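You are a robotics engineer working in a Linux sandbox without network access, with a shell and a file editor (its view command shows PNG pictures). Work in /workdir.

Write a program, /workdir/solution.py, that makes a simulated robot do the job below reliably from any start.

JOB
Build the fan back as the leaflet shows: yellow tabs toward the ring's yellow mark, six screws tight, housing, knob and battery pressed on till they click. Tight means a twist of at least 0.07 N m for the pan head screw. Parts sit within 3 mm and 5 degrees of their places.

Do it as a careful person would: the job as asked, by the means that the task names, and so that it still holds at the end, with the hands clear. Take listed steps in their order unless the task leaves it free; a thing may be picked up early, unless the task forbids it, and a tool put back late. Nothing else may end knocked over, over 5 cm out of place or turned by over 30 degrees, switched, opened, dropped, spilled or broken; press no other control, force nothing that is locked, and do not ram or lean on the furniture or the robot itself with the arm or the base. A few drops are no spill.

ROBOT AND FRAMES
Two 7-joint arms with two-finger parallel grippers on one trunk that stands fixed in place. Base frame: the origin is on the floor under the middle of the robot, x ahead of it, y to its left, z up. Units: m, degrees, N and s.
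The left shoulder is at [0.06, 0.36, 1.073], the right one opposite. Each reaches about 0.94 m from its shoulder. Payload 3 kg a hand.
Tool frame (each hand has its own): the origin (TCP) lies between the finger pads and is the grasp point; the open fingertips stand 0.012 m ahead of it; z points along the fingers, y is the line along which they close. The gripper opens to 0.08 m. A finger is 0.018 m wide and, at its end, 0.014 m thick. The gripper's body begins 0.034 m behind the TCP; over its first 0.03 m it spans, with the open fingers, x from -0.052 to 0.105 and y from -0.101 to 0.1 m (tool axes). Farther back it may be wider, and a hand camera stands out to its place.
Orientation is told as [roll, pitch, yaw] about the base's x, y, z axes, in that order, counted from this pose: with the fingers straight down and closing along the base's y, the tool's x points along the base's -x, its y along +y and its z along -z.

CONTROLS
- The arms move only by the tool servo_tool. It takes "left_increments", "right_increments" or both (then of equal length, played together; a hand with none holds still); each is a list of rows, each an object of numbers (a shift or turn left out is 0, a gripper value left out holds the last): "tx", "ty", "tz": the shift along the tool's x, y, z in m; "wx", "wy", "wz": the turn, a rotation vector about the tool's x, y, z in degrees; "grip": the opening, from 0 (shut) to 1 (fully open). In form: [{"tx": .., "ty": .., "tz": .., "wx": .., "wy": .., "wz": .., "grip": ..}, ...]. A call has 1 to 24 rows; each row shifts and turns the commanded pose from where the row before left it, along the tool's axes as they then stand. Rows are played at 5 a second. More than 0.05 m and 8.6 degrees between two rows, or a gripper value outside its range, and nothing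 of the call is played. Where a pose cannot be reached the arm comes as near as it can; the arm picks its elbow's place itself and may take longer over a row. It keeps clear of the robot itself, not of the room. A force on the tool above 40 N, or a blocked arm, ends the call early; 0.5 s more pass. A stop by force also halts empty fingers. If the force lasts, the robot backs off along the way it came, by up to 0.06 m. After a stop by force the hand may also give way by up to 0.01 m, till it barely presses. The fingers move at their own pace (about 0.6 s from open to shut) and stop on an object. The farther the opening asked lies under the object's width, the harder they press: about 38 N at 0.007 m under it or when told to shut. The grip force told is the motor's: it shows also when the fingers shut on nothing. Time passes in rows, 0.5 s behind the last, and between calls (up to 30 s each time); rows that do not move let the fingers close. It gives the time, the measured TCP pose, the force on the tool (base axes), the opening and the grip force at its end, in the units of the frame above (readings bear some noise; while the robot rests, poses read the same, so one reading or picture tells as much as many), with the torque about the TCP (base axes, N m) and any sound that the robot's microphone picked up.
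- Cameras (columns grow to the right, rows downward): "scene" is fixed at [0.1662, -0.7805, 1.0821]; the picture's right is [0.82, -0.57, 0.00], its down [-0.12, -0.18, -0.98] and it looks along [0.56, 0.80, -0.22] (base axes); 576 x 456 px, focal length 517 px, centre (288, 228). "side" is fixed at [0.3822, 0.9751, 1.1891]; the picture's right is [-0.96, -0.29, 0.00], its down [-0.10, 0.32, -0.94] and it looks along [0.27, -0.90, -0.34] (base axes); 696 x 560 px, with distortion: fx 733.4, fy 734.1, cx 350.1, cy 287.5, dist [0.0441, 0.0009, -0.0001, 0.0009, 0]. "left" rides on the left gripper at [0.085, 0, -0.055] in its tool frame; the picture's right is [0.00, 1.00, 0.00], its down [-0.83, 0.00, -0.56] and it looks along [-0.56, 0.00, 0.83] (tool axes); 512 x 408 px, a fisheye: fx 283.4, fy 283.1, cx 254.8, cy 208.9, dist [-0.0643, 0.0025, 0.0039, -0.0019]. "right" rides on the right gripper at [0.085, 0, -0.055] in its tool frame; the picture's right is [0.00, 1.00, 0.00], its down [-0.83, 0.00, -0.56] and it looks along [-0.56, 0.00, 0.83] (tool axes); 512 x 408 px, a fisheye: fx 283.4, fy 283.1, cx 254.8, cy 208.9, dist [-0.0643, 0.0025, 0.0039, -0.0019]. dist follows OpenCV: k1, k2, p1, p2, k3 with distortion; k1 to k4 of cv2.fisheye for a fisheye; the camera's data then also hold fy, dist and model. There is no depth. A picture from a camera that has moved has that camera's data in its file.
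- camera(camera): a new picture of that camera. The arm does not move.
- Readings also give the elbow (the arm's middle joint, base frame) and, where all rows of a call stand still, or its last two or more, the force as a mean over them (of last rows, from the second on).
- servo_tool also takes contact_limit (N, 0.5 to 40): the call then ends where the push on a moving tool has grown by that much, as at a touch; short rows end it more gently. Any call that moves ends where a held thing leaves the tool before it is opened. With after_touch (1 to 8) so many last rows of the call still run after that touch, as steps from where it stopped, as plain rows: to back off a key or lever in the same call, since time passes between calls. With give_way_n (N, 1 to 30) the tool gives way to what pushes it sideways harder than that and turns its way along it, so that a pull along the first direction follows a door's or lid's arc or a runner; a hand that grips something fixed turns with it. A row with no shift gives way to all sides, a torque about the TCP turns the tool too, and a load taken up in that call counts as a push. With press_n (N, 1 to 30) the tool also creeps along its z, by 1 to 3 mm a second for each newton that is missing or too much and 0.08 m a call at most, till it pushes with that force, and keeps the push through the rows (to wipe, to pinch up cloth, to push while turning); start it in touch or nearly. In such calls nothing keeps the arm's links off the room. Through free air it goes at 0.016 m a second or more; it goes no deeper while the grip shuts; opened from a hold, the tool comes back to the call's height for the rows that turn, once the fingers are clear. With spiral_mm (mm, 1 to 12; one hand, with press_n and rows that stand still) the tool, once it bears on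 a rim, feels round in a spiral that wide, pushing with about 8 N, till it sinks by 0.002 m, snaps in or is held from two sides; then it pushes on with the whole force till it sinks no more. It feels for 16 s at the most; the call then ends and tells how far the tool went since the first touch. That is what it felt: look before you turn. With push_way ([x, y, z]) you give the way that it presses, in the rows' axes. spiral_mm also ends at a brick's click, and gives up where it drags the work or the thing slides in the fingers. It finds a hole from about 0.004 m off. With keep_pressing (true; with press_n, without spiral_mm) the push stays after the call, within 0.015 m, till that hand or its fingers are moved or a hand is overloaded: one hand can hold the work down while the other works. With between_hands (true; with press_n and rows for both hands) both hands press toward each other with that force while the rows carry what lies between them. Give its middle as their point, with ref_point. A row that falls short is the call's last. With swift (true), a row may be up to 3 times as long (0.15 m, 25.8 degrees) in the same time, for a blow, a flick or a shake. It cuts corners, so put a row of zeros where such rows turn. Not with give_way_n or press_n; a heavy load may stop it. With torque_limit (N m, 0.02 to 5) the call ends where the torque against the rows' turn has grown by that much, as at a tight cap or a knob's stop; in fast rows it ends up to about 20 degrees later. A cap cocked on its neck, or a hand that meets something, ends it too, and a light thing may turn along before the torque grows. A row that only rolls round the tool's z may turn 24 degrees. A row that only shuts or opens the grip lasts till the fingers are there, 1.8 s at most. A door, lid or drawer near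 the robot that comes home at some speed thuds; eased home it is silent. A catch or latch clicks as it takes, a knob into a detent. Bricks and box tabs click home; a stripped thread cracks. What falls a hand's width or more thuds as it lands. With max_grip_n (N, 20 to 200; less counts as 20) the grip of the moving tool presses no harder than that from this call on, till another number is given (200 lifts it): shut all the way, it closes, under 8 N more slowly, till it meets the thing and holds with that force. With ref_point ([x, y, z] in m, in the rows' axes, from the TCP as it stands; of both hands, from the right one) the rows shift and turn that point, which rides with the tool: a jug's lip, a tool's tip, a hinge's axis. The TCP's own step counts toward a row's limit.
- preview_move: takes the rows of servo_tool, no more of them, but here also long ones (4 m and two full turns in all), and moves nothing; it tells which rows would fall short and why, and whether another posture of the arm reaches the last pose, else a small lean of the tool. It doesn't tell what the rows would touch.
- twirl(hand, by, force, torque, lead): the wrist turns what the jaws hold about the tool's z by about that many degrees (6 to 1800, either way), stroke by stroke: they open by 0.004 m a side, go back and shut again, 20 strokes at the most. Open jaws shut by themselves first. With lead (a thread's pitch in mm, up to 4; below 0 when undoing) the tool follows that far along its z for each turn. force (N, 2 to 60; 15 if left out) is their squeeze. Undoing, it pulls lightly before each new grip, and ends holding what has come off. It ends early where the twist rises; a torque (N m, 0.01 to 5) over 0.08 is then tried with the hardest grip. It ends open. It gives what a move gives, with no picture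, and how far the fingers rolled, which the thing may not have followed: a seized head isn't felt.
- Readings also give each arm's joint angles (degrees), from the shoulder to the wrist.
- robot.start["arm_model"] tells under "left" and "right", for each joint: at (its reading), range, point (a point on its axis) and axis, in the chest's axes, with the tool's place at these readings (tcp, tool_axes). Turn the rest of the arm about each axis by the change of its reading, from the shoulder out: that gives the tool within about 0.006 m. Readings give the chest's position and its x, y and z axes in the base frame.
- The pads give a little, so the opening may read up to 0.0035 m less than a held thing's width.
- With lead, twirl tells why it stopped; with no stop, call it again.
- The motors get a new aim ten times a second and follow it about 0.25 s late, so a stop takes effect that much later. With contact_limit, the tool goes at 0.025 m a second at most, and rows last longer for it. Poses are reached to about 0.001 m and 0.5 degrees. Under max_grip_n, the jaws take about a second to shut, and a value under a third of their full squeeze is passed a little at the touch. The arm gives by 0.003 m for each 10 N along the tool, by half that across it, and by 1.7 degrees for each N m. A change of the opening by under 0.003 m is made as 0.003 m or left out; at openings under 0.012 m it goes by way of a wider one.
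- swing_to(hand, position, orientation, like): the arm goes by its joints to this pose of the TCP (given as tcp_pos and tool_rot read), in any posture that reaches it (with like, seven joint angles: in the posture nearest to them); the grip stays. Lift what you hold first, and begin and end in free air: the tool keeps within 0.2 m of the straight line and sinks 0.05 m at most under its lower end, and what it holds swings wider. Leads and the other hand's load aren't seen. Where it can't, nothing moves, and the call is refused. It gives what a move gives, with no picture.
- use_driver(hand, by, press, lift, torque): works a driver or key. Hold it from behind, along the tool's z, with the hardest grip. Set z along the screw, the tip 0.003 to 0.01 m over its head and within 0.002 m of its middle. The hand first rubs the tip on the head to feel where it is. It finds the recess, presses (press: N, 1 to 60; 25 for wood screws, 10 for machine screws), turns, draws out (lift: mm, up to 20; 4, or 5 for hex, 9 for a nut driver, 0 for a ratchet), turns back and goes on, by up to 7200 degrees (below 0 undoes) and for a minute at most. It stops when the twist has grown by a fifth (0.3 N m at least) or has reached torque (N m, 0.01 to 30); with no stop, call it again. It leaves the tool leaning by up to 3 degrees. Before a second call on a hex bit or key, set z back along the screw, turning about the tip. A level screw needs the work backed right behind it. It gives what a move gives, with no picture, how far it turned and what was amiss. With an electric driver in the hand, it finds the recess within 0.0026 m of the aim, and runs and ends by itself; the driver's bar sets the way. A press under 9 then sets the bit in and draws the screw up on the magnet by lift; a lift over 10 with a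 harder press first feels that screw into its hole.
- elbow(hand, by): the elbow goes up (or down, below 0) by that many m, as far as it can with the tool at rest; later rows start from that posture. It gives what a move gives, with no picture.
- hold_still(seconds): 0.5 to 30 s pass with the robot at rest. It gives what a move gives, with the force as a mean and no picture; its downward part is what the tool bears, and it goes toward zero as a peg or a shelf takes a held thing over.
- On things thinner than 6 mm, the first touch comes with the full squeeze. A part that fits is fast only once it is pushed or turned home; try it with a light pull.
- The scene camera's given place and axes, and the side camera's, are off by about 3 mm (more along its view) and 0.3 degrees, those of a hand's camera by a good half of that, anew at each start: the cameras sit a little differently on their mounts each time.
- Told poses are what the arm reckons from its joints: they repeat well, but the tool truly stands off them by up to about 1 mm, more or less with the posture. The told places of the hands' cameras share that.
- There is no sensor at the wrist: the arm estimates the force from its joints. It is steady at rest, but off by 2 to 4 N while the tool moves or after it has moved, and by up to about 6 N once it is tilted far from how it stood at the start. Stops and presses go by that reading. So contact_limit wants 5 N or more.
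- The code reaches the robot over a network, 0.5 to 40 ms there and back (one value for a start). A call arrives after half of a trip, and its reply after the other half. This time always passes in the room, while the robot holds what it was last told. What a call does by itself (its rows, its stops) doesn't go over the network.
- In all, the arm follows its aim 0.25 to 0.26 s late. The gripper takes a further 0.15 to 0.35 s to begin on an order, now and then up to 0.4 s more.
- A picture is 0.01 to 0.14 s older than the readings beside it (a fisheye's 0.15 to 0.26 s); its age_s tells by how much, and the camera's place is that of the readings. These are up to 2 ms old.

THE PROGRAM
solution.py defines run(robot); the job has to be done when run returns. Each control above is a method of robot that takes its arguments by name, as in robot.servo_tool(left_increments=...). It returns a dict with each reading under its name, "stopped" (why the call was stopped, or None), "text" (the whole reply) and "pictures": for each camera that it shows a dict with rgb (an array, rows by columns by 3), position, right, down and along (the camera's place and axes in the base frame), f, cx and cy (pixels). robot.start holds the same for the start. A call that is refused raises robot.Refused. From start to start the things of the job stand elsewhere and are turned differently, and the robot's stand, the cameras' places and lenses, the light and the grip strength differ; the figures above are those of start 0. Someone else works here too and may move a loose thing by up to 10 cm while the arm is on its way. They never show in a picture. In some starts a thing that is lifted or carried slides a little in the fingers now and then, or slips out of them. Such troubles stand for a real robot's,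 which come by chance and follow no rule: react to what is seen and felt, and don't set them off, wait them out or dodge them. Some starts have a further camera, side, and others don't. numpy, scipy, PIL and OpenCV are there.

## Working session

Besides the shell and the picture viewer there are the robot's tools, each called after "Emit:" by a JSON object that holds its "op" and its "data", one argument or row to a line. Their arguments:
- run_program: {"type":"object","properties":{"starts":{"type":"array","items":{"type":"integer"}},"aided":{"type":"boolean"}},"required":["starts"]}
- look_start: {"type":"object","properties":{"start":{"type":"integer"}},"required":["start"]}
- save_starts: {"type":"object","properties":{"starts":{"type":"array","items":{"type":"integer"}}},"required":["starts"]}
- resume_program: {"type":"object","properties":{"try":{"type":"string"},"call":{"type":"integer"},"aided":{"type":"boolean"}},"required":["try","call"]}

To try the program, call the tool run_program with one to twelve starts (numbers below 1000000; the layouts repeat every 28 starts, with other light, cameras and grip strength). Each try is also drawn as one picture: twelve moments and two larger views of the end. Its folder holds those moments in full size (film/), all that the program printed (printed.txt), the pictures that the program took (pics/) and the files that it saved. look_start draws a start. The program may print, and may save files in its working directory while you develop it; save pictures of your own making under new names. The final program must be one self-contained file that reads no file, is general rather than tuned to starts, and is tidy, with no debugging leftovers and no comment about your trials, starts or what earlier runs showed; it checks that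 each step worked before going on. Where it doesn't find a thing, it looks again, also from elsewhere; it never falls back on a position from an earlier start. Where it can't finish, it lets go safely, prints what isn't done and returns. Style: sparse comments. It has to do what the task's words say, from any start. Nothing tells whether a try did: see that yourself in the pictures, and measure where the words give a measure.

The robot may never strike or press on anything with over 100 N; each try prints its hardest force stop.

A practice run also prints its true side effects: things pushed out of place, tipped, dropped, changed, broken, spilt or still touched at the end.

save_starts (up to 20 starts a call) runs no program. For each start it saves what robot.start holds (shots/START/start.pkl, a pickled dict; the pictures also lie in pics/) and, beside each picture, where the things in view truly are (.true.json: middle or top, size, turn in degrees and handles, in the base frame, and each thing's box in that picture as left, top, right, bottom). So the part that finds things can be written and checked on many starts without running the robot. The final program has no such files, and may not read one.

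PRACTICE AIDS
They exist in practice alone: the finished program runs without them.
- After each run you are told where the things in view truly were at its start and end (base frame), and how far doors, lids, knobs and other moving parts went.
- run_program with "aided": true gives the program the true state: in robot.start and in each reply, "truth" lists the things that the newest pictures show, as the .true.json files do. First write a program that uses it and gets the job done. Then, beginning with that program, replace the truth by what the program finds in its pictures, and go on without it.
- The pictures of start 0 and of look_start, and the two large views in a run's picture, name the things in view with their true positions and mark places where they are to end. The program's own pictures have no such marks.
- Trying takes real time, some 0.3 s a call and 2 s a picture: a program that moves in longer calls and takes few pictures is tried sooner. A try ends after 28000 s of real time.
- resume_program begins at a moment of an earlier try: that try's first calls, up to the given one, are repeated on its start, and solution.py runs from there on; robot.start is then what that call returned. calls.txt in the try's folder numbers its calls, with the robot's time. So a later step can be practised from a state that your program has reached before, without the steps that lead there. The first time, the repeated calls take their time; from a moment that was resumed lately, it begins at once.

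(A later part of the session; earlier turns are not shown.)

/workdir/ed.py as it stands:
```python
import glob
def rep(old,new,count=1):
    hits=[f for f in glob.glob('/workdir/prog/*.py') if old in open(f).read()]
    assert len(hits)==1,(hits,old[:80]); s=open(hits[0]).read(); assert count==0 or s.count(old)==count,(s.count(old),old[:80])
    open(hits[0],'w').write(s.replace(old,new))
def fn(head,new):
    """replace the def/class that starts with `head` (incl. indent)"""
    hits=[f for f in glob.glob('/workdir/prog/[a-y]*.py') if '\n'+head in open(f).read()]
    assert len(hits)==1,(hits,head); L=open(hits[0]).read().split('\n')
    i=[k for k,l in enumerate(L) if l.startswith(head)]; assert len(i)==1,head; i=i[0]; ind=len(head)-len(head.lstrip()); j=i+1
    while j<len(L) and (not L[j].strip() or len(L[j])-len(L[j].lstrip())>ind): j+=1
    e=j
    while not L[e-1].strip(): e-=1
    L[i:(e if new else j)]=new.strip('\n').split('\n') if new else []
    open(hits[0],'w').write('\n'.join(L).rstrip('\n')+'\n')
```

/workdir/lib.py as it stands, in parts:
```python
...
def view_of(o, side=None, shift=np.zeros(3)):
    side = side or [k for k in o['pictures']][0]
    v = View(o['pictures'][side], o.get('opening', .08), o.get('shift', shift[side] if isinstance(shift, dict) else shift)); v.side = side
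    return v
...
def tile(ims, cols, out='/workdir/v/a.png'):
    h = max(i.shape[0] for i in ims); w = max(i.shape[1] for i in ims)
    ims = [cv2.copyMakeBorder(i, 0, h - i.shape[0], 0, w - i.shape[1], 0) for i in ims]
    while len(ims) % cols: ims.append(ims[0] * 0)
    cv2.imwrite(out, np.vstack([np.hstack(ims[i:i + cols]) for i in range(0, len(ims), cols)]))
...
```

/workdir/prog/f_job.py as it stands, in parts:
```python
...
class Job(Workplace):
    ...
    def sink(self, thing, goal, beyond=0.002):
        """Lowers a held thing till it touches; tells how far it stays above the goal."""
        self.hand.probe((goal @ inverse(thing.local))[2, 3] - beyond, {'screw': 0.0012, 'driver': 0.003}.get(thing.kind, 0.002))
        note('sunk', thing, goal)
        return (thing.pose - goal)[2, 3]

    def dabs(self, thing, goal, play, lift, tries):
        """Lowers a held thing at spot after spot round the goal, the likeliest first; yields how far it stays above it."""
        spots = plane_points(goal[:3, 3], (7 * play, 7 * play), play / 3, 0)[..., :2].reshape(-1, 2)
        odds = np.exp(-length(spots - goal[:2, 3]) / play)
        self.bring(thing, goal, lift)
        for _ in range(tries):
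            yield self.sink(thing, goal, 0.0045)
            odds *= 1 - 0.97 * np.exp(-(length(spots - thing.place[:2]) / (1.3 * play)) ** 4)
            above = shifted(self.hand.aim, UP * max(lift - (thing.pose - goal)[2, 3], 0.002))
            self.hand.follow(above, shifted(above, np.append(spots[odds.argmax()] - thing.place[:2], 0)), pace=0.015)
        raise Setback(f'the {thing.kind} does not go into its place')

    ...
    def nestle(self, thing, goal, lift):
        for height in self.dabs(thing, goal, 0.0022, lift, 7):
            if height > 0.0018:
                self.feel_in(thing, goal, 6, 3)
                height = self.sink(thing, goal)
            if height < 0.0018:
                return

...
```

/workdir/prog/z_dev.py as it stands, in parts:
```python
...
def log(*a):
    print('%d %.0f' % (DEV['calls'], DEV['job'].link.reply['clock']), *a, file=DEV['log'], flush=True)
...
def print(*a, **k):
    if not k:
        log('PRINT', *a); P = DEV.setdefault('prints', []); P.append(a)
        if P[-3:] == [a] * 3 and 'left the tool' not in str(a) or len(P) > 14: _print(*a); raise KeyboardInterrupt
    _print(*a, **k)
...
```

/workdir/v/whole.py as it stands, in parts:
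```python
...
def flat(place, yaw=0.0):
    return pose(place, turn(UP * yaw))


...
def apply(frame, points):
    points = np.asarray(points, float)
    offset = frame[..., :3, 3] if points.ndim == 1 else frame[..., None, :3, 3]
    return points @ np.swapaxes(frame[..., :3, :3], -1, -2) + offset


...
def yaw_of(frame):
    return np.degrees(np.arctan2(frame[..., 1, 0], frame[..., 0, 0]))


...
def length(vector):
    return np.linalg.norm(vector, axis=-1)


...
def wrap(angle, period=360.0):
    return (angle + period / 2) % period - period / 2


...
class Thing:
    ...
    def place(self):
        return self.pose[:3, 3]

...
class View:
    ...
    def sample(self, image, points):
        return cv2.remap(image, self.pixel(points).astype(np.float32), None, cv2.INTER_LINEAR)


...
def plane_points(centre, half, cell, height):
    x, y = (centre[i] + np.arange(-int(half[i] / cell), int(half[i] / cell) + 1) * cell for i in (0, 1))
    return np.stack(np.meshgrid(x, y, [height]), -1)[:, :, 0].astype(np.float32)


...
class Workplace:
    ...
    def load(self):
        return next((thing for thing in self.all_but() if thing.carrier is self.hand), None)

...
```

Emit:
{"op": "run_program", "data": {
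  "starts": [196,197,198,202,205,208,210,211,214,217,219,220],
  "aided": true
}}

```text
start 196: the program ran to its end; ended at 1936 s after 1417 calls; force stops 0; side effects: none; picture: runs/048_start196/film.png
truly, at the start (base frame, m): domed wire guard middle [0.808, 0.41, 0.787], turned -180.0 degrees; short carry handle middle [0.865, -0.113, 0.773], turned -21.0 degrees; pan head screw middle [0.567, 0.01, 0.754], turned 154.0 degrees; pan head screw middle [0.632, -0.154, 0.754], turned 29.0 degrees; pan head screw middle [0.638, -0.192, 0.754], turned 96.0 degrees; pan head screw middle [0.788, -0.244, 0.753], turned 118.0 degrees; pan head screw middle [0.737, -0.242, 0.754], turned -119.0 degrees; pan head screw middle [0.696, -0.225, 0.754], turned 43.0 degrees; control housing middle [0.779, -0.342, 0.766], turned -62.0 degrees; ribbed speed knob middle [0.639, -0.291, 0.758], turned 11.0 degrees; small battery middle [0.666, -0.363, 0.772], turned 30.0 degrees; rim ring middle [0.755, 0.1, 0.778], turned -90.0 degrees; electric cross screwdriver middle [0.879, -0.233, 0.909], turned -90.0 degrees; cross screwdriver middle [0.88, -0.316, 0.851], turned -90.0 degrees; way bar (green end pushed in: it drives in; red: o middle [0.874, -0.233, 0.858], slid to 0.005 (shut -0.005, open 0.005)
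truly, at the end (base frame, m): domed wire guard middle [0.757, 0.1, 0.822], turned -90.0 degrees; short carry handle middle [0.759, 0.181, 0.878], turned -90.0 degrees; pan head screw middle [0.849, 0.007, 0.788], turned 126.0 degrees; pan head screw middle [0.665, 0.007, 0.788], turned -41.0 degrees; pan head screw middle [0.849, 0.191, 0.788], turned 136.0 degrees; pan head screw middle [0.712, 0.17, 0.853], turned 111.0 degrees; pan head screw middle [0.665, 0.191, 0.788], turned -99.0 degrees; pan head screw middle [0.804, 0.17, 0.853], turned 29.0 degrees; control housing middle [0.757, 0.087, 0.86], turned -90.0 degrees; ribbed speed knob middle [0.757, 0.124, 0.876], turned 113.0 degrees; small battery middle [0.757, 0.066, 0.889], turned -90.0 degrees
truly, parts that move: way bar (green end pushed in: it drives in; red: o slides from -5 (shut) to 5 (open) mm: 5 at the start, 5 to 5 on the way, 5 at the end; electric cross screwdriver shaft turns from 0 (shut) to 360 (open) degrees: -0 at the start, -15446.2 to -0 on the way, -15446.2 at the end
stand_screw_ahead: stopped in row 8 (right hand): the held thing left the tool; the commanded pose is now the measured one
stand_screw_ahead: stopped (right hand): the held thing left the tool; the commanded pose is now the measured one
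stand_screw_ahead: stopped (right hand): the held thing left the tool; the commanded pose is now the measured one
stand_screw_ahead: stopped (right hand): the held thing left the tool; the commanded pose is now the measured one

start 197: the program ran to its end; ended at 1706 s after 1202 calls; force stops 0; side effects: none; picture: runs/048_start197/film.png
truly, at the start (base frame, m): domed wire guard middle [0.781, 0.404, 0.787], turned 130.0 degrees; short carry handle middle [0.896, -0.17, 0.773], turned -131.0 degrees; pan head screw middle [0.559, 0.002, 0.754], turned 110.0 degrees; pan head screw middle [0.638, -0.126, 0.753], turned 176.0 degrees; pan head screw middle [0.578, -0.135, 0.754], turned -165.0 degrees; pan head screw middle [0.621, -0.404, 0.754], turned 77.0 degrees; pan head screw middle [0.788, -0.18, 0.754], turned -41.0 degrees; pan head screw middle [0.585, -0.227, 0.753], turned 1.0 degrees; control housing middle [0.788, -0.343, 0.766], turned 57.0 degrees; ribbed speed knob middle [0.797, -0.216, 0.758], turned 2.0 degrees; small battery middle [0.619, -0.311, 0.772], turned 118.0 degrees; rim ring middle [0.755, 0.05, 0.778], turned -90.0 degrees; electric cross screwdriver middle [0.879, -0.283, 0.909], turned -90.0 degrees; way bar (green end pushed in: it drives in; red: o middle [0.874, -0.283, 0.858], slid to 0.005 (shut -0.005, open 0.005); cross screwdriver middle [0.88, -0.366, 0.851], turned -90.0 degrees; electric cross screwdriver shaft middle [0.88, -0.283, 0.805], turned to -0.0 degrees (shut 0.0, open 360.0)
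truly, at the end (base frame, m): domed wire guard middle [0.756, 0.05, 0.822], turned -90.0 degrees; short carry handle middle [0.757, 0.13, 0.878], turned -90.0 degrees; pan head screw middle [0.849, 0.142, 0.788], turned 2.0 degrees; pan head screw middle [0.802, 0.12, 0.853], turned 22.0 degrees; pan head screw middle [0.665, -0.042, 0.788], turned -130.0 degrees; pan head screw middle [0.849, -0.042, 0.788], turned 72.0 degrees; pan head screw middle [0.71, 0.12, 0.853], turned 67.0 degrees; control housing middle [0.756, 0.037, 0.86], turned -91.0 degrees; ribbed speed knob middle [0.757, 0.074, 0.876], turned 86.0 degrees; small battery middle [0.756, 0.016, 0.889], turned -91.0 degrees
truly, parts that move: way bar (green end pushed in: it drives in; red: o slides from -5 (shut) to 5 (open) mm: 5 at the start, 5 to 5 on the way, 5 at the end; electric cross screwdriver shaft turns from 0 (shut) to 360 (open) degrees: -0 at the start, -15025 to -0 on the way, -15025 at the end

start 198: the program ran to its end; ended at 1433 s after 1066 calls; force stops 0; side effects: none; picture: runs/048_start198/film.png
truly, at the start (base frame, m): domed wire guard middle [0.604, 0.462, 0.787], turned -51.0 degrees; short carry handle middle [0.706, -0.098, 0.773], turned -94.0 degrees; pan head screw middle [0.637, -0.151, 0.753], turned -16.0 degrees; pan head screw middle [0.403, -0.112, 0.754], turned 26.0 degrees; pan head screw middle [0.788, -0.059, 0.754], turned 135.0 degrees; pan head screw middle [0.456, -0.176, 0.754], turned -32.0 degrees; pan head screw middle [0.657, -0.34, 0.754], turned 94.0 degrees; pan head screw middle [0.624, -0.212, 0.753], turned -116.0 degrees; control housing middle [0.593, -0.279, 0.766], turned -171.0 degrees;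 ribbed speed knob middle [0.487, -0.099, 0.758], turned -105.0 degrees; small battery middle [0.456, -0.263, 0.772], turned -66.0 degrees; electric cross screwdriver middle [0.729, -0.233, 0.909], turned -90.0 degrees; cross screwdriver middle [0.73, -0.316, 0.851], turned -90.0 degrees; way bar (green end pushed in: it drives in; red: o middle [0.724, -0.233, 0.858], slid to 0.005 (shut -0.005, open 0.005); rim ring middle [0.605, 0.1, 0.778], turned -90.0 degrees; electric cross screwdriver shaft middle [0.73, -0.233, 0.805], turned to -0.0 degrees (shut 0.0, open 360.0)
truly, at the end (base frame, m): domed wire guard middle [0.606, 0.1, 0.822], turned -90.0 degrees; short carry handle middle [0.607, 0.18, 0.878], turned -90.0 degrees; pan head screw middle [0.514, 0.192, 0.788], turned 161.0 degrees; pan head screw middle [0.652, 0.17, 0.853], turned -57.0 degrees; pan head screw middle [0.56, 0.17, 0.853], turned -94.0 degrees; pan head screw middle [0.514, 0.009, 0.788], turned 45.0 degrees; pan head screw middle [0.698, 0.008, 0.788], turned -20.0 degrees; pan head screw middle [0.698, 0.192, 0.788], turned 174.0 degrees; control housing middle [0.606, 0.087, 0.86], turned -90.0 degrees; ribbed speed knob middle [0.606, 0.124, 0.876], turned -85.0 degrees; small battery middle [0.606, 0.066, 0.889], turned -90.0 degrees
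truly, parts that move: way bar (green end pushed in: it drives in; red: o slides from -5 (shut) to 5 (open) mm: 5 at the start, 5 to 5 on the way, 5 at the end; electric cross screwdriver shaft turns from 0 (shut) to 360 (open) degrees: -0 at the start, -15116.7 to -0 on the way, -15116.7 at the end

start 202: the program ran to its end; ended at 2101 s after 1388 calls; force stops 0; side effects: none; picture: runs/048_start202/film.png
truly, at the start (base frame, m): domed wire guard middle [0.712, 0.454, 0.787], turned 65.0 degrees; short carry handle middle [0.788, -0.102, 0.773], turned -100.0 degrees; pan head screw middle [0.708, -0.372, 0.754], turned 128.0 degrees; pan head screw middle [0.577, -0.132, 0.754], turned -41.0 degrees; pan head screw middle [0.586, -0.247, 0.754], turned -123.0 degrees; pan head screw middle [0.757, -0.158, 0.754], turned 57.0 degrees; pan head screw middle [0.526, -0.021, 0.754], turned -65.0 degrees; pan head screw middle [0.66, -0.267, 0.754], turned -55.0 degrees; control housing middle [0.73, -0.268, 0.766], turned -90.0 degrees; ribbed speed knob middle [0.783, -0.248, 0.758], turned 83.0 degrees; small battery middle [0.589, -0.333, 0.772], turned -110.0 degrees; rim ring middle [0.705, 0.1, 0.778], turned -90.0 degrees; electric cross screwdriver middle [0.829, -0.233, 0.909], turned -90.0 degrees; cross screwdriver middle [0.83, -0.316, 0.851], turned -90.0 degrees; way bar (green end pushed in: it drives in; red: o middle [0.824, -0.233, 0.858], slid to 0.005 (shut -0.005, open 0.005); leaflet middle [1.036, 0.187, 0.883], turned -90.0 degrees
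truly, at the end (base frame, m): domed wire guard middle [0.706, 0.099, 0.822], turned -90.0 degrees; short carry handle middle [0.707, 0.181, 0.878], turned -90.0 degrees; pan head screw middle [0.799, 0.192, 0.788], turned -152.0 degrees; pan head screw middle [0.615, 0.192, 0.788], turned -13.0 degrees; pan head screw middle [0.66, 0.169, 0.853], turned -9.0 degrees; pan head screw middle [0.615, 0.008, 0.788], turned 86.0 degrees; pan head screw middle [0.752, 0.169, 0.853], turned 44.0 degrees; control housing middle [0.706, 0.086, 0.86], turned -90.0 degrees; ribbed speed knob middle [0.706, 0.123, 0.876], turned -172.0 degrees; small battery middle [0.706, 0.065, 0.889], turned -90.0 degrees
truly, parts that move: way bar (green end pushed in: it drives in; red: o slides from -5 (shut) to 5 (open) mm: 5 at the start, 5 to 5 on the way, 5 at the end; electric cross screwdriver shaft turns from 0 (shut) to 360 (open) degrees: -0 at the start, -15181.6 to -0 on the way, -15181.6 at the end
stand_screw_ahead: the grasp on the screw failed
stand_screw_ahead: stopped (right hand): the held thing left the tool; the commanded pose is now the measured one
present: the guard does not go into its place
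mount: stopped in row 5 (right hand): the held thing left the tool; the commanded pose is now the measured one

start 205: the program ran to its end; ended at 2069 s after 1474 calls; force stops 1, the hardest at 40 N; side effects: none; picture: runs/048_start205/film.png
truly, at the start (base frame, m): domed wire guard middle [0.701, 0.322, 0.787], turned -114.0 degrees; short carry handle middle [0.901, -0.204, 0.773], turned -93.0 degrees; pan head screw middle [0.874, -0.155, 0.754], turned -16.0 degrees; pan head screw middle [0.804, -0.23, 0.754], turned 95.0 degrees; pan head screw middle [0.598, -0.163, 0.753], turned -111.0 degrees; pan head screw middle [0.889, -0.107, 0.754], turned -173.0 degrees; pan head screw middle [0.806, -0.193, 0.754], turned -143.0 degrees; pan head screw middle [0.565, -0.201, 0.754], turned 66.0 degrees; control housing middle [0.693, -0.424, 0.766], turned 99.0 degrees; ribbed speed knob middle [0.549, -0.273, 0.758], turned 90.0 degrees; small battery middle [0.583, -0.434, 0.772], turned -109.0 degrees; rim ring middle [0.705, 0.0, 0.778], turned -90.0 degrees; electric cross screwdriver middle [0.829, -0.333, 0.909], turned -90.0 degrees; way bar (green end pushed in: it drives in; red: o middle [0.824, -0.333, 0.858], slid to 0.005 (shut -0.005, open 0.005); cross screwdriver middle [0.83, -0.416, 0.851], turned -90.0 degrees; electric cross screwdriver shaft middle [0.83, -0.333, 0.805], turned to -0.0 degrees (shut 0.0, open 360.0)
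truly, at the end (base frame, m): domed wire guard middle [0.707, -0.001, 0.822], turned -90.0 degrees; short carry handle middle [0.708, 0.08, 0.878], turned -90.0 degrees; pan head screw middle [0.799, 0.091, 0.788], turned 178.0 degrees; pan head screw middle [0.661, 0.069, 0.853], turned -110.0 degrees; pan head screw middle [0.799, -0.092, 0.788], turned -95.0 degrees; pan head screw middle [0.615, 0.091, 0.788], turned -34.0 degrees; pan head screw middle [0.753, 0.069, 0.853], turned 151.0 degrees; pan head screw middle [0.615, -0.093, 0.788], turned -164.0 degrees; control housing middle [0.707, -0.014, 0.86], turned -90.0 degrees; ribbed speed knob middle [0.707, 0.023, 0.876], turned -158.0 degrees; small battery middle [0.707, -0.035, 0.889], turned -90.0 degrees
truly, parts that move: way bar (green end pushed in: it drives in; red: o slides from -5 (shut) to 5 (open) mm: 5 at the start, 5 to 5 on the way, 5 at the end; electric cross screwdriver shaft turns from 0 (shut) to 360 (open) degrees: -0 at the start, -15274.6 to -0 on the way, -15274.6 at the end
stand_screw_ahead: stopped (right hand): the held thing left the tool; the commanded pose is now the measured one
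stand_screw_ahead: stopped in row 6 (right hand): the held thing left the tool; the commanded pose is now the measured one
stand_screw_ahead: stopped in row 1 (right hand): the force on the tool passed its limit at 40 N (the readings are from after the stop); the commanded pose is now the measured one

start 208: the program ran to its end; ended at 2662 s after 1756 calls; force stops 0; side effects: none; picture: runs/048_start208/film.png
truly, at the start (base frame, m): domed wire guard middle [0.794, 0.41, 0.787], turned 3.0 degrees; short carry handle middle [0.633, -0.417, 0.773], turned 139.0 degrees; pan head screw middle [0.565, -0.161, 0.754], turned 175.0 degrees; pan head screw middle [0.781, -0.294, 0.754], turned -55.0 degrees; pan head screw middle [0.896, -0.177, 0.754], turned 57.0 degrees; pan head screw middle [0.615, -0.155, 0.754], turned -38.0 degrees; pan head screw middle [0.798, -0.33, 0.754], turned -75.0 degrees; pan head screw middle [0.742, -0.315, 0.754], turned 123.0 degrees; control housing middle [0.775, -0.435, 0.766], turned 98.0 degrees; ribbed speed knob middle [0.66, -0.159, 0.758], turned 125.0 degrees; small battery middle [0.617, -0.27, 0.772], turned -115.0 degrees; rim ring middle [0.755, 0.05, 0.778], turned -90.0 degrees; electric cross screwdriver middle [0.879, -0.283, 0.909], turned -90.0 degrees; cross screwdriver middle [0.88, -0.366, 0.851], turned -90.0 degrees; way bar (green end pushed in: it drives in; red: o middle [0.874, -0.283, 0.858], slid to 0.005 (shut -0.005, open 0.005)
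truly, at the end (base frame, m): domed wire guard middle [0.756, 0.051, 0.822], turned -90.0 degrees; short carry handle middle [0.756, 0.132, 0.878], turned -90.0 degrees; pan head screw middle [0.664, 0.142, 0.788], turned 145.0 degrees; pan head screw middle [0.664, -0.041, 0.788], turned -66.0 degrees; pan head screw middle [0.802, 0.121, 0.853], turned -9.0 degrees; pan head screw middle [0.848, 0.143, 0.788], turned 151.0 degrees; pan head screw middle [0.71, 0.121, 0.853], turned 133.0 degrees; pan head screw middle [0.848, -0.041, 0.788], turned 56.0 degrees; control housing middle [0.755, 0.038, 0.86], turned -90.0 degrees; ribbed speed knob middle [0.756, 0.075, 0.876], turned 146.0 degrees; small battery middle [0.755, 0.017, 0.889], turned -91.0 degrees
truly, parts that move: way bar (green end pushed in: it drives in; red: o slides from -5 (shut) to 5 (open) mm: 5 at the start, 5 to 5 on the way, 5 at the end; electric cross screwdriver shaft turns from 0 (shut) to 360 (open) degrees: -0 at the start, -15821.2 to -0 on the way, -15821.2 at the end
stand_screw_ahead: the hand met something on its way down
stand_screw_ahead: stopped (right hand): the held thing left the tool; the commanded pose is now the measured one
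mount: stopped in row 2 (left hand): the held thing left the tool; the commanded pose is now the measured one
seat_screw: the grasp on the screw failed
seat_screw: the grasp on the screw failed

start 210: the program ran to its end; ended at 1491 s after 1101 calls; force stops 0; side effects: none; picture: runs/048_start210/film.png
truly, at the start (base frame, m): domed wire guard middle [0.577, 0.42, 0.787], turned -63.0 degrees; short carry handle middle [0.661, -0.182, 0.773], turned -90.0 degrees; pan head screw middle [0.587, -0.124, 0.753], turned -90.0 degrees; pan head screw middle [0.478, -0.25, 0.754], turned -74.0 degrees; pan head screw middle [0.49, -0.334, 0.754], turned 119.0 degrees; pan head screw middle [0.681, -0.131, 0.754], turned -102.0 degrees; pan head screw middle [0.383, -0.126, 0.754], turned 175.0 degrees; pan head screw middle [0.398, -0.174, 0.754], turned -139.0 degrees; control housing middle [0.576, -0.352, 0.766], turned 93.0 degrees; ribbed speed knob middle [0.596, -0.236, 0.758], turned -60.0 degrees; small battery middle [0.408, -0.265, 0.772], turned -163.0 degrees; electric cross screwdriver middle [0.679, -0.283, 0.909], turned -90.0 degrees; way bar (green end pushed in: it drives in; red: o middle [0.674, -0.283, 0.858], slid to 0.005 (shut -0.005, open 0.005); rim ring middle [0.555, 0.05, 0.778], turned -90.0 degrees; cross screwdriver middle [0.68, -0.366, 0.851], turned -90.0 degrees; electric cross screwdriver shaft middle [0.68, -0.283, 0.805], turned to -0.0 degrees (shut 0.0, open 360.0)
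truly, at the end (base frame, m): domed wire guard middle [0.553, 0.05, 0.822], turned -90.0 degrees; short carry handle middle [0.554, 0.131, 0.878], turned -90.0 degrees; pan head screw middle [0.645, 0.141, 0.788], turned 130.0 degrees; pan head screw middle [0.645, -0.042, 0.788], turned -163.0 degrees; pan head screw middle [0.461, -0.042, 0.788], turned -37.0 degrees; pan head screw middle [0.462, 0.142, 0.788], turned -168.0 degrees; pan head screw middle [0.599, 0.12, 0.853], turned 35.0 degrees; pan head screw middle [0.507, 0.121, 0.853], turned -130.0 degrees; control housing middle [0.553, 0.037, 0.86], turned -90.0 degrees; ribbed speed knob middle [0.553, 0.074, 0.876], turned -152.0 degrees; small battery middle [0.553, 0.016, 0.889], turned 89.0 degrees
truly, parts that move: way bar (green end pushed in: it drives in; red: o slides from -5 (shut) to 5 (open) mm: 5 at the start, 5 to 5 on the way, 5 at the end; electric cross screwdriver shaft turns from 0 (shut) to 360 (open) degrees: -0 at the start, -15292.6 to -0 on the way, -15292.6 at the end
stand_screw_ahead: the grasp on the screw failed

start 211: the program ran to its end; ended at 1497 s after 1126 calls; force stops 0; side effects: none; picture: runs/048_start211/film.png
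truly, at the start (base frame, m): domed wire guard middle [0.602, 0.585, 0.787], turned 15.0 degrees; short carry handle middle [0.654, -0.015, 0.773], turned 163.0 degrees; pan head screw middle [0.613, -0.306, 0.754], turned -154.0 degrees; pan head screw middle [0.794, 0.032, 0.754], turned 163.0 degrees; pan head screw middle [0.439, -0.228, 0.754], turned -53.0 degrees; pan head screw middle [0.518, -0.207, 0.754], turned -20.0 degrees; pan head screw middle [0.722, 0.008, 0.754], turned -18.0 degrees; pan head screw middle [0.594, -0.275, 0.754], turned 33.0 degrees; control housing middle [0.608, -0.179, 0.766], turned -89.0 degrees; ribbed speed knob middle [0.505, 0.01, 0.758], turned 78.0 degrees; small battery middle [0.483, -0.09, 0.772], turned -46.0 degrees; electric cross screwdriver middle [0.729, -0.133, 0.909], turned -90.0 degrees; cross screwdriver middle [0.73, -0.216, 0.851], turned -90.0 degrees; rim ring middle [0.605, 0.2, 0.778], turned -90.0 degrees; way bar (green end pushed in: it drives in; red: o middle [0.724, -0.133, 0.858], slid to 0.005 (shut -0.005, open 0.005); electric cross screwdriver shaft middle [0.73, -0.133, 0.805], turned to -0.0 degrees (shut 0.0, open 360.0)
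truly, at the end (base frame, m): domed wire guard middle [0.605, 0.201, 0.822], turned -90.0 degrees; short carry handle middle [0.606, 0.282, 0.878], turned -90.0 degrees; pan head screw middle [0.651, 0.27, 0.853], turned 24.0 degrees; pan head screw middle [0.697, 0.292, 0.788], turned -1.0 degrees; pan head screw middle [0.513, 0.292, 0.788], turned 103.0 degrees; pan head screw middle [0.559, 0.271, 0.853], turned -21.0 degrees; control housing middle [0.605, 0.188, 0.86], turned -91.0 degrees; ribbed speed knob middle [0.605, 0.225, 0.876], turned 113.0 degrees; small battery middle [0.604, 0.167, 0.889], turned -91.0 degrees
truly, parts that move: way bar (green end pushed in: it drives in; red: o slides from -5 (shut) to 5 (open) mm: 5 at the start, 5 to 5 on the way, 5 at the end; electric cross screwdriver shaft turns from 0 (shut) to 360 (open) degrees: -0 at the start, -15035.3 to -0 on the way, -15035.3 at the end

start 214: the program ran to its end; ended at 1490 s after 1113 calls; force stops 0; side effects: none; picture: runs/048_start214/film.png
truly, at the start (base frame, m): domed wire guard middle [0.702, 0.404, 0.787], turned 163.0 degrees; short carry handle middle [0.736, -0.223, 0.773], turned -86.0 degrees; pan head screw middle [0.504, -0.199, 0.754], turned -70.0 degrees; pan head screw middle [0.481, -0.333, 0.754], turned 48.0 degrees; pan head screw middle [0.464, -0.19, 0.754], turned -79.0 degrees; pan head screw middle [0.846, -0.166, 0.754], turned -165.0 degrees; pan head screw middle [0.508, -0.294, 0.753], turned -160.0 degrees; pan head screw middle [0.471, -0.295, 0.754], turned -125.0 degrees; control housing middle [0.66, -0.402, 0.766], turned -85.0 degrees; ribbed speed knob middle [0.856, -0.058, 0.758], turned -166.0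 degrees; small battery middle [0.57, -0.388, 0.772], turned 151.0 degrees; electric cross screwdriver middle [0.779, -0.333, 0.909], turned -90.0 degrees; cross screwdriver middle [0.78, -0.416, 0.851], turned -90.0 degrees; way bar (green end pushed in: it drives in; red: o middle [0.774, -0.333, 0.858], slid to 0.005 (shut -0.005, open 0.005); rim ring middle [0.655, 0.0, 0.778], turned -90.0 degrees; electric cross screwdriver shaft middle [0.78, -0.333, 0.805], turned to -0.0 degrees (shut 0.0, open 360.0)
truly, at the end (base frame, m): domed wire guard middle [0.656, 0.0, 0.822], turned -90.0 degrees; short carry handle middle [0.656, 0.081, 0.878], turned -90.0 degrees; pan head screw middle [0.747, 0.092, 0.788], turned -143.0 degrees; pan head screw middle [0.563, -0.092, 0.788], turned -163.0 degrees; pan head screw middle [0.563, 0.092, 0.788], turned 103.0 degrees; pan head screw middle [0.747, -0.092, 0.788], turned -140.0 degrees; pan head screw middle [0.61, 0.07, 0.853], turned -61.0 degrees; pan head screw middle [0.702, 0.07, 0.853], turned -12.0 degrees; control housing middle [0.656, -0.013, 0.86], turned -90.0 degrees; ribbed speed knob middle [0.655, 0.024, 0.876], turned -18.0 degrees; small battery middle [0.656, -0.034, 0.889], turned -90.0 degrees
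truly, parts that move: way bar (green end pushed in: it drives in; red: o slides from -5 (shut) to 5 (open) mm: 5 at the start, 5 to 5 on the way, 5 at the end; electric cross screwdriver shaft turns from 0 (shut) to 360 (open) degrees: -0 at the start, -15213.4 to -0 on the way, -15213.4 at the end

start 217: the program ran to its end; ended at 1894 s after 1366 calls; force stops 0; side effects: none; picture: runs/048_start217/film.png
truly, at the start (base frame, m): domed wire guard middle [0.644, 0.405, 0.787], turned 2.0 degrees; short carry handle middle [0.685, -0.124, 0.773], turned -84.0 degrees; pan head screw middle [0.485, -0.121, 0.754], turned -177.0 degrees; pan head screw middle [0.436, -0.244, 0.754], turned 49.0 degrees; pan head screw middle [0.662, -0.173, 0.754], turned -20.0 degrees; pan head screw middle [0.507, -0.16, 0.754], turned -160.0 degrees; pan head screw middle [0.455, -0.063, 0.759], turned -144.0 degrees; pan head screw middle [0.769, -0.142, 0.754], turned -138.0 degrees; control housing middle [0.626, -0.308, 0.766], turned -104.0 degrees; ribbed speed knob middle [0.505, -0.203, 0.758], turned -30.0 degrees; small battery middle [0.502, -0.327, 0.772], turned 70.0 degrees; rim ring middle [0.605, 0.1, 0.778], turned -90.0 degrees; electric cross screwdriver middle [0.729, -0.233, 0.909], turned -90.0 degrees; cross screwdriver middle [0.73, -0.316, 0.851], turned -90.0 degrees; way bar (green end pushed in: it drives in; red: o middle [0.724, -0.233, 0.858], slid to 0.005 (shut -0.005, open 0.005); electric cross screwdriver shaft middle [0.73, -0.233, 0.805], turned to -0.0 degrees (shut 0.0, open 360.0)
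truly, at the end (base frame, m): domed wire guard middle [0.607, 0.1, 0.822], turned -90.0 degrees; short carry handle middle [0.607, 0.181, 0.878], turned -90.0 degrees; pan head screw middle [0.515, 0.009, 0.788], turned -63.0 degrees; pan head screw middle [0.515, 0.192, 0.788], turned -98.0 degrees; pan head screw middle [0.699, 0.192, 0.788], turned -139.0 degrees; pan head screw middle [0.561, 0.17, 0.853], turned 62.0 degrees; pan head screw middle [0.653, 0.17, 0.853], turned -169.0 degrees; control housing middle [0.607, 0.087, 0.86], turned -89.0 degrees; ribbed speed knob middle [0.607, 0.124, 0.876], turned 15.0 degrees; small battery middle [0.607, 0.066, 0.889], turned -90.0 degrees
truly, parts that move: way bar (green end pushed in: it drives in; red: o slides from -5 (shut) to 5 (open) mm: 5 at the start, 5 to 5 on the way, 5 at the end; electric cross screwdriver shaft turns from 0 (shut) to 360 (open) degrees: -0 at the start, -15064.1 to -0 on the way, -15064.1 at the end
stand_screw_ahead: stopped (right hand): the held thing left the tool; the commanded pose is now the measured one
stand_screw_ahead: the grasp on the screw failed
mount: stopped in row 6 (right hand): the held thing left the tool; the commanded pose is now the measured one

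start 219: the program ran to its end; ended at 1781 s after 1259 calls; force stops 1, the hardest at 40 N; side effects: none; picture: runs/048_start219/film.png
truly, at the start (base frame, m): domed wire guard middle [0.64, 0.508, 0.787], turned 26.0 degrees; short carry handle middle [0.677, -0.093, 0.773], turned -89.0 degrees; pan head screw middle [0.771, -0.122, 0.754], turned -17.0 degrees; pan head screw middle [0.559, -0.27, 0.754], turned -143.0 degrees; pan head screw middle [0.573, -0.305, 0.753], turned -107.0 degrees; pan head screw middle [0.727, -0.147, 0.754], turned 77.0 degrees; pan head screw middle [0.468, -0.114, 0.754], turned -116.0 degrees; pan head screw middle [0.496, -0.188, 0.753], turned -180.0 degrees; control housing middle [0.653, -0.373, 0.766], turned 75.0 degrees; ribbed speed knob middle [0.447, -0.233, 0.758], turned 52.0 degrees; small battery middle [0.636, -0.227, 0.772], turned -163.0 degrees; electric cross screwdriver middle [0.729, -0.233, 0.909], turned -90.0 degrees; cross screwdriver middle [0.73, -0.316, 0.851], turned -90.0 degrees; way bar (green end pushed in: it drives in; red: o middle [0.724, -0.233, 0.858], slid to 0.005 (shut -0.005, open 0.005); rim ring middle [0.605, 0.1, 0.778], turned -90.0 degrees; electric cross screwdriver shaft middle [0.73, -0.233, 0.805], turned to -0.0 degrees (shut 0.0, open 360.0)
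truly, at the end (base frame, m): domed wire guard middle [0.605, 0.1, 0.822], turned -90.0 degrees; short carry handle middle [0.606, 0.18, 0.878], turned -90.0 degrees; pan head screw middle [0.513, 0.192, 0.788], turned -1.0 degrees; pan head screw middle [0.559, 0.17, 0.853], turned -143.0 degrees; pan head screw middle [0.697, 0.192, 0.788], turned 157.0 degrees; pan head screw middle [0.696, 0.008, 0.788], turned 7.0 degrees; pan head screw middle [0.651, 0.17, 0.853], turned -42.0 degrees; pan head screw middle [0.513, 0.009, 0.788], turned 39.0 degrees; control housing middle [0.604, 0.087, 0.86], turned -91.0 degrees; ribbed speed knob middle [0.605, 0.124, 0.876], turned -161.0 degrees; small battery middle [0.604, 0.066, 0.889], turned -91.0 degrees
truly, parts that move: way bar (green end pushed in: it drives in; red: o slides from -5 (shut) to 5 (open) mm: 5 at the start, 5 to 5 on the way, 5 at the end; electric cross screwdriver shaft turns from 0 (shut) to 360 (open) degrees: -0 at the start, -15121.3 to -0 on the way, -15121.3 at the end
stand_screw_ahead: the grasp on the screw failed
mount: the grasp on the guard failed

start 220: the program ran to its end; ended at 1881 s after 1371 calls; force stops 0; side effects: none; picture: runs/048_start220/film.png
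truly, at the start (base frame, m): domed wire guard middle [0.699, 0.237, 0.787], turned -5.0 degrees; short carry handle middle [0.806, -0.28, 0.773], turned 52.0 degrees; pan head screw middle [0.526, -0.349, 0.754], turned 108.0 degrees; pan head screw middle [0.468, -0.186, 0.754], turned -79.0 degrees; pan head screw middle [0.561, -0.269, 0.754], turned -141.0 degrees; pan head screw middle [0.605, -0.214, 0.754], turned 32.0 degrees; pan head screw middle [0.628, -0.375, 0.754], turned 11.0 degrees; pan head screw middle [0.713, -0.367, 0.754], turned -158.0 degrees; control housing middle [0.689, -0.512, 0.766], turned 128.0 degrees; ribbed speed knob middle [0.46, -0.343, 0.758], turned 128.0 degrees; small battery middle [0.57, -0.489, 0.772], turned -100.0 degrees; rim ring middle [0.655, -0.05, 0.778], turned -90.0 degrees; electric cross screwdriver middle [0.779, -0.383, 0.909], turned -90.0 degrees
truly, at the end (base frame, m): domed wire guard middle [0.657, -0.05, 0.822], turned -90.0 degrees; short carry handle middle [0.658, 0.031, 0.878], turned -90.0 degrees; pan head screw middle [0.611, 0.02, 0.853], turned -63.0 degrees; pan head screw middle [0.749, 0.041, 0.788], turned -108.0 degrees; pan head screw middle [0.703, 0.02, 0.853], turned 141.0 degrees; pan head screw middle [0.565, 0.042, 0.788], turned -51.0 degrees; pan head screw middle [0.749, -0.142, 0.788], turned -84.0 degrees; control housing middle [0.657, -0.063, 0.86], turned -91.0 degrees; ribbed speed knob middle [0.657, -0.026, 0.876], turned -116.0 degrees; small battery middle [0.656, -0.084, 0.889], turned -91.0 degrees
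truly, parts that move: way bar (green end pushed in: it drives in; red: o slides from -5 (shut) to 5 (open) mm: 5 at the start, 5 to 5 on the way, 5 at the end; electric cross screwdriver shaft turns from 0 (shut) to 360 (open) degrees: -0 at the start, -15096.2 to -0 on the way, -15096.2 at the end
stand_screw_ahead: the screw is not where it should be
stand_screw_ahead: stopped (right hand): the held thing left the tool; the commanded pose is now the measured one
stand_screw_ahead: stopped (right hand): the held thing left the tool; the commanded pose is now the measured one
seat_screw: stopped (right hand): the held thing left the tool; the commanded pose is now the measured one
```

```bash
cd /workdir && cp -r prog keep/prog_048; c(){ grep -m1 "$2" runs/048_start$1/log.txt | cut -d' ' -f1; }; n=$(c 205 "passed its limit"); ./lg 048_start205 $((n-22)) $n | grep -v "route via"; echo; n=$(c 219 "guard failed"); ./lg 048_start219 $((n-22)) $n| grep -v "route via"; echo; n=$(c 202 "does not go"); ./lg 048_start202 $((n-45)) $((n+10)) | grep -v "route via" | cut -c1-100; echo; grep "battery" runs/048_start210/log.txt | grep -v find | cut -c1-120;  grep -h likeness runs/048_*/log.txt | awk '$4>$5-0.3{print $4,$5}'
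```

```text
409 see screw v46 .95 [-1.3 .6 0] 2.7 err [-.1 -.2 .5] tilt 79 [.95 .81 .63]
409 STEP stand_screw_ahead ()
409 plan lying screw [630.8 -238.7 751.8] right 3.9 detour [1 -5 -180]
415 see screw v47 .74 [.5 -.2 0] 5 err [-.4 -1.3 -.5] tilt 80 [.72 .74 .55]
415 plan lying screw [631.3 -238.9 751.8] right 4.6 detour [-1 2 -178]
424 ! stopped in row 1 (right hand): the force on the tool passed its limit at 40 N 
424 PRINT stand_screw_ahead: stopped in row 1 (right hand): the force on the tool passed its limit at 40 N 

609 see block v54 .69 [0 -.2 0] -.2 
609 see screw v54 .94 [0 0 0] 99.9 err [-.7 -.9 0] [.8 .83 .78 .94]
609 STEP clear_jig ()
609 STEP mount ('guard',)
616 see ring v55 .81 [.3 1.1 0] -.1 err [-.1 .7 0] yaw .1 
616 plan guard [639.7 506.9 750] left 0 direct [0 0 115]
621 see guard v56 .58 [.3 .3 0] 0 err [0 .8 0] yaw .6 
630 gripped w 0 z .6 err [-96.1 -20.6 -.6] yaw -.2 
630 PRINT mount: the grasp on the guard failed

724 gripped w 43.7 z .1 err [.4 -.9 -.1] 
733 brought [0 .2 21.7] F [-1 1 -5] w 43.7 err [-1.2 -1.2 .3] yaw .2 [0 0 -135]
734 sunk [-1.4 .7 9.4] F [0 -1 -7] w 43.7 err [-2.4 -2.4 -.4] yaw .4 tilt 4 
735 felt [-.6 3.4 9.8] F [-1 -1 -2] w 44 err [-2.8 -2.2 .2] yaw .2 tilt 4 
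736 sunk [-.6 3.8 9.7] F [0 0 -6] w 44 err [-2.9 -2.4 .3] yaw .3 tilt 4 
738 sunk [.4 -.5 9.6] F [-2 1 -6] w 44 err [-2.9 -2.3 .4] tilt 4 
739 felt [0 3.5 9.6] F [0 0 -2] w 44 err [-3.5 -2.1 .4] yaw .4 tilt 4 
740 sunk [.6 3 9.6] F [-1 -1 -3] w 44 err [-3.1 -1.7 .4] yaw -.4 tilt 4 
742 sunk [.1 -.4 9.8] F [-1 0 -6] w 44 err [-2.6 -2.5 .2] yaw .1 tilt 4 
743 felt [1 2.8 10] F [-1 0 0] w 44 err [-3.4 -2.7 0] yaw .6 tilt 4 
744 sunk [.7 3.1 9.8] F [0 -1 -2] w 44 err [-3.2 -2.8 .2] yaw -.3 tilt 4 
746 sunk [-.1 -.4 9.6] F [-2 -2 -2] w 44 err [-3.4 -2.4 .4] tilt 4 
747 felt [.3 2.7 9.4] F [2 1 0] w 44 err [-2.8 -2.3 -.4] yaw .3 tilt 4 
748 sunk [-.7 2.5 9.7] F [1 0 -5] w 44 err [-2.8 -2.3 .3] yaw -.2 tilt 4 
750 sunk [.5 -1.2 9.7] F [0 0 -4] w 44 err [-3 -1.6 .3] yaw .3 tilt 4 
751 felt [.2 1.6 9.4] F [-3 1 -4] w 44 err [-2.7 -2.2 -.4] yaw .1 tilt 4 
752 sunk [1.1 1.1 9.5] F [-1 -1 -6] w 44 err [-2.6 -1.9 .5] yaw .5 tilt 4 
754 sunk [-1.4 -2 9.8] F [-2 0 -6] w 44 err [-3.1 -1.9 .2] tilt 4 
755 felt [-.6 1 9.5] F [-2 0 1] w 44 err [-2.8 -2.8 .5] yaw .2 tilt 4 
756 sunk [-.9 1.1 9.6] F [0 0 -4] w 44 err [-3.5 -2 .4] tilt 4 
758 sunk [.4 -1.6 9.9] F [0 -1 -4] w 44 err [-2.8 -2.3 .1] yaw .1 tilt 4 
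759 felt [.9 -.1 9.6] F [-2 0 -3] w 44 err [-3.3 -1.7 .4] yaw -.2 tilt 4 
760 sunk [.5 .4 9.5] F [0 1 -4] w 44 err [-2.9 -2.3 .5] yaw .5 tilt 4 
761 PRINT present: the guard does not go into its place
768 brought [-.1 1.3 21.5] F [-1 1 -7] w 44 err [-3 -2.2 .5] yaw .3 tilt 4 [0 0 -135]
769 sunk [-.6 1.2 9.8] F [-1 0 -6] w 44 err [-2.8 -2 .2] yaw .3 tilt 4 
770 felt [-2.7 .4 9.7] F [-1 -1 1] w 44 err [-3.7 -2.3 .3] yaw .2 tilt 4 
771 sunk [-2.6 1.7 9.8] F [-1 0 -4] w 44 err [-2.9 -2.4 .2] yaw -.4 tilt 4 

1064 1437 STEP mount ('battery',)
1064 1437  plan battery [408.4, -266.0, 750.0] right 0.9 direct [   0.    0. -164.]
1070 1444   see battery v100 0.61 [-0.8, 0.2, 0.0] 0.2 err [0.4, 0.7, 0.0] yaw -179.5 tilt 0 
1096 1483   see battery v102 0.65 [-1.2, 0.0, 0.0] -0.4 err [-0.6, 2.5, -0.5] yaw 179.8 tilt 0 
0.33 0.5
0.23 0.45
0.34 0.57
0.62 0.84
0.29 0.53
0.51 0.76
0.57 0.83
0.62 0.88
0.52 0.79
```

```bash
cd /workdir && export OMP_NUM_THREADS=1 OPENBLAS_NUM_THREADS=1; ./lg 048_start202 772 800 | cut -c1-100 | head -12; grep -E "^ *(41[6-9]|42[0-5])\b" runs/048_start205/calls.txt | cut -c1-200; grep "limit" runs/048_start219/log.txt | cut -c1-150;  grep -E "^ *(62[5-9]|63[0-2])\b" runs/048_start219/calls.txt | cut -c1-200; sed -n 1,60p lib.py | grep -A6 "^def " | cut -c1-170 | head -60
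```

```text
773 sunk [0 -.2 9.7] F [0 -1 -6] w 44 err [-3.5 -2.6 .3] yaw .2 tilt 4 
774 felt [-1.9 .7 9.9] F [-1 2 -1] w 44 err [-2.7 -2.4 .1] yaw .2 tilt 4 
775 sunk [-2.1 .3 10.2] F [-1 0 -2] w 44 err [-3.4 -2.3 -.2] yaw -.2 tilt 4 
777 sunk [1.2 0 9.8] F [0 -1 -4] w 44 err [-2.7 -1.8 .2] yaw .3 tilt 4 
778 felt [6.8 1.9 4.3] F [-2 1 -6] w 43.7 err [-2.5 -1.8 -.2] yaw .5 tilt 2 
779 sunk [6.8 2.7 3.6] F [0 0 -6] w 43.7 err [-2.5 -2.4 -.5] yaw .5 tilt 1 
781 sunk [.7 -.9 15.5] F [0 1 -6] w 43.7 err [-3 -2 -.5] yaw .6 tilt 2 
782 felt [-1.4 .2 9.4] F [1 -1 -6] w 44 err [-2.9 -2 -.4] yaw -.2 tilt 4 
783 sunk [-1.5 .4 9.4] F [-1 0 -7] w 44 err [-2.8 -2.2 -.4] yaw -.2 tilt 4 
785 sunk [2.1 -.8 9.4] F [-1 0 -5] w 44 err [-3.4 -3.1 -.4] yaw -.2 tilt 4 
786 felt [6.1 3.4 .4] F [-1 1 -4] w 43.7 err [-2.8 -2.1 -.4] yaw -.2 
787 sunk [6.2 3.5 .4] F [-2 2 -4] w 43.7 err [-2.9 -2.2 -.4] yaw -.3 
416 604.6 s servo_tool
417 605.7 s swing_to
418 606.8 s swing_to
419 609.0 s servo_tool
420 609.7 s servo_tool
421 611.2 s servo_tool
422 612.9 s servo_tool
423 613.6 s servo_tool
424 614.9 s servo_tool
425 616.0 s servo_tool
1078 1536    ! stopped in row 5 (right hand): the force on the tool passed its limit at 40 N (the readings are from after the stop)
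625 912.5 s servo_tool
626 913.2 s servo_tool
627 913.9 s servo_tool
628 915.4 s servo_tool
629 916.1 s servo_tool
630 917.8 s servo_tool
631 919.0 s servo_tool
632 920.1 s servo_tool
def view_of(o, side=None, shift=np.zeros(3)):
    side = side or [k for k in o['pictures']][0]
    v = View(o['pictures'][side], o.get('opening', .08), o.get('shift', shift[side] if isinstance(shift, dict) else shift)); v.side = side
    return v
NAMES = {'control housing': 'housing', 'domed wire guard': 'guard', 'electric cross screwdriver': 'driver', 'pan head screw': 'screw', 'ribbed speed knob': 'knob', 'short
def truths(P):
    d = {}
    for o in P:
        for t in o['truth']:
            if t['name'] in NAMES: d[(t['name'], tuple(t['centre']))] = t
    out = {}
    for t in d.values(): out.setdefault(NAMES[t['name']], []).append(t)
--
def tile(ims, cols, out='/workdir/v/a.png'):
    h = max(i.shape[0] for i in ims); w = max(i.shape[1] for i in ims)
    ims = [cv2.copyMakeBorder(i, 0, h - i.shape[0], 0, w - i.shape[1], 0) for i in ims]
    while len(ims) % cols: ims.append(ims[0] * 0)
    cv2.imwrite(out, np.vstack([np.hstack(ims[i:i + cols]) for i in range(0, len(ims), cols)]))
def overlay(v, px, size=380, label='', pad=12):
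    lo, hi = px.min(0) - pad, px.max(0) + pad; c = (lo + hi) / 2; s = size / (hi - lo).max()
    M = np.array([[s, 0, size / 2 - s * c[0]], [0, s, size / 2 - s * c[1]]])
    im = cv2.warpAffine((255 * (v.rgb[:, :, ::-1] / 255) ** .75).astype(np.uint8), M, (size, size), flags=cv2.INTER_CUBIC)
    for p in (px - c) * s + size / 2: cv2.circle(im, (int(p[0] * 16), int(p[1] * 16)), 10, (0, 0, 255), -1, cv2.LINE_AA, 4)
    cv2.putText(im, label, (3, 14), 0, .45, (255, 0, 255), 1)
    return im
--
def note(*a): NOTES.append(a)

exec(''.join(open('/workdir/prog/z_dev.py').read().split('def restore')[1].split('def note')[0].join(['def restore',''])))
def load_views(d):
    V=pickle.load(open(glob.glob(f'/workdir/runs/{d}/views.pkl')[-1],'rb'))
    for v in V:
        for p in v['pictures'].values(): p['rgb']=cv2.imdecode(p['rgb'],1)
    sh=shifts(d.split('start')[1])
    for v in V: v['shift']=sh[list(v['pictures'])[0]]
    return V
--
def shifts(n):
    for f in sorted(glob.glob(f'/workdir/runs/*_start{n}/log.txt')):
        if open(f).read(4000).count('find ring'):
            V=pickle.load(open(f.replace('log.txt','views.pkl'),'rb'))[:4]
            for v in V:
                for p in v['pictures'].values(): p['rgb']=cv2.imdecode(p['rgb'],1)
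            return {list(v['pictures'])[0]:lens_shift(view_of({**v,'shift':np.zeros(3)})) for v in V}
def load_states(d): return pickle.load(open(sorted(glob.glob(f'/workdir/runs/{d}/states.pkl'))[-1],'rb'))
def job_of(s):
    import types
    J=Job(types.SimpleNamespace(start=s['start'])); restore(J,s); return J
```

```bash
cd /workdir && export OMP_NUM_THREADS=1 OPENBLAS_NUM_THREADS=1; python3 - <<'E'
from ed import *
rep("""            yield self.sink(thing, goal, 0.0045)
            odds *= 1 - 0.97 * np.exp(-(length(spots - thing.place[:2]) / (1.3 * play)) ** 4)
""", """            height = self.sink(thing, goal, 0.0045)
            odds *= 1 - 0.97 * np.exp(-(length(spots - thing.place[:2]) / (1.3 * play)) ** 4)
            yield height
""")
rep("self.dabs(thing, goal, 0.0022, lift, 7)", "self.dabs(thing, goal, 0.0022, lift, 12)")
E
cat > t50.py <<'E'
from lib import *
D=[]
for d in sorted(glob.glob('runs/04[048]_*')+glob.glob('runs/037_*')):
    S=pickle.load(open(d+'/states.pkl','rb')); V=pickle.load(open(d+'/views.pkl','rb'))
    for e in S['events']:
        if e['what']=='update' and e['index']<len(e['things']) and e['things'][e['index']][0]=='battery' and e['score']>.42:
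            o=V[e['view']]; T=[t for t in o['truth'] if t['name']=='small battery']
            if not T or T[0].get('tilt'): continue
            for p in o['pictures'].values():
                if p['rgb'].ndim<3: p['rgb']=cv2.imdecode(p['rgb'],1)
            f=e['frame']
            if abs(wrap(T[0]['yaw']-yaw_of(f)))>90: f=f@flat((0,0,0),180)
            D.append((d[-3:],e['view'],o,f))
pickle.dump(D,open('v/labels.pkl','wb')); R=[]
for n,k,o,f in D:
    v=view_of(o); top=v.sample(v.log.mean(2),apply(f,plane_points((0,0),(0.021,0.015),0.0003,0.044)))
    ink=np.abs(top-np.median(top,0)).mean(1); r=ink[len(ink)//2:].sum()/ink[:len(ink)//2].sum()
    im=v.sample(v.rgb,apply(f,plane_points((0,0),(0.033,0.026),0.0003,0.044)))[::-1,:,::-1]
    im=np.ascontiguousarray((255*(im/255)**.6).astype(np.uint8)); cv2.putText(im,'%s %d %.2f'%(n,k,r),(3,14),0,.45,(0,255,255),1); R.append((r,im))
R.sort(key=lambda a:a[0]); print([round(float(r),2) for r,_ in R]); tile([i for _,i in R[:8]+R[-2:]],5)
E
python3 t50.py; grep -h -B3 "grasp on the screw failed" runs/04[48]_*/log.txt | grep "gripped" | cut -c1-90
```

```text
[1.0, 1.07, 1.1, 1.11, 1.12, 1.13, 1.21, 1.22, 1.24, 1.24, 1.25, 1.29, 1.3, 1.3, 1.3, 1.3, 1.31, 1.31, 1.31, 1.32, 1.32, 1.33, 1.33, 1.33, 1.33, 1.34, 1.35, 1.35, 1.36, 1.36, 1.37, 1.37, 1.38, 1.38, 1.38, 1.39, 1.39, 1.4, 1.4, 1.4, 1.4, 1.41, 1.42, 1.42, 1.43, 1.45, 1.45, 1.46, 1.46, 1.46, 1.47, 1.47, 1.47, 1.47, 1.47, 1.48, 1.5, 1.51, 1.54, 1.54, 1.54, 1.54, 1.55, 1.56, 1.56, 1.57, 1.58, 1.59, 1.62, 1.64, 1.64, 1.68, 1.73]
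118 160   gripped w 0.0 z -0.2 err [19.2, 16.3, -0.5] yaw 0.0 tilt 79
311 422   gripped w 0.0 z -0.0 err [33.5, -31.2, -0.7] yaw 0.0 tilt 80
198 259   gripped w 2.4 z -0.0 err [1.5, -11.1, -0.2] yaw 0.0 tilt 83
1130 1740   gripped w 0.0 z -0.7 err [28.9, -2.1, -0.1] yaw 0.0 tilt 79
1277 1972   gripped w 2.9 z 0.1 err [7.7, 3.1, 0.2] yaw 0.0 tilt 88
174 231   gripped w 2.9 z 2.8 err [4.3, -5.2, -2.7] yaw 0.0 tilt 92
565 804   gripped w 2.9 z 2.3 err [-6.7, -2.0, -1.4] yaw 0.0 tilt 91
443 628   gripped w 3.0 z 3.6 err [5.5, 3.4, -2.2] yaw 0.0 tilt 90
```

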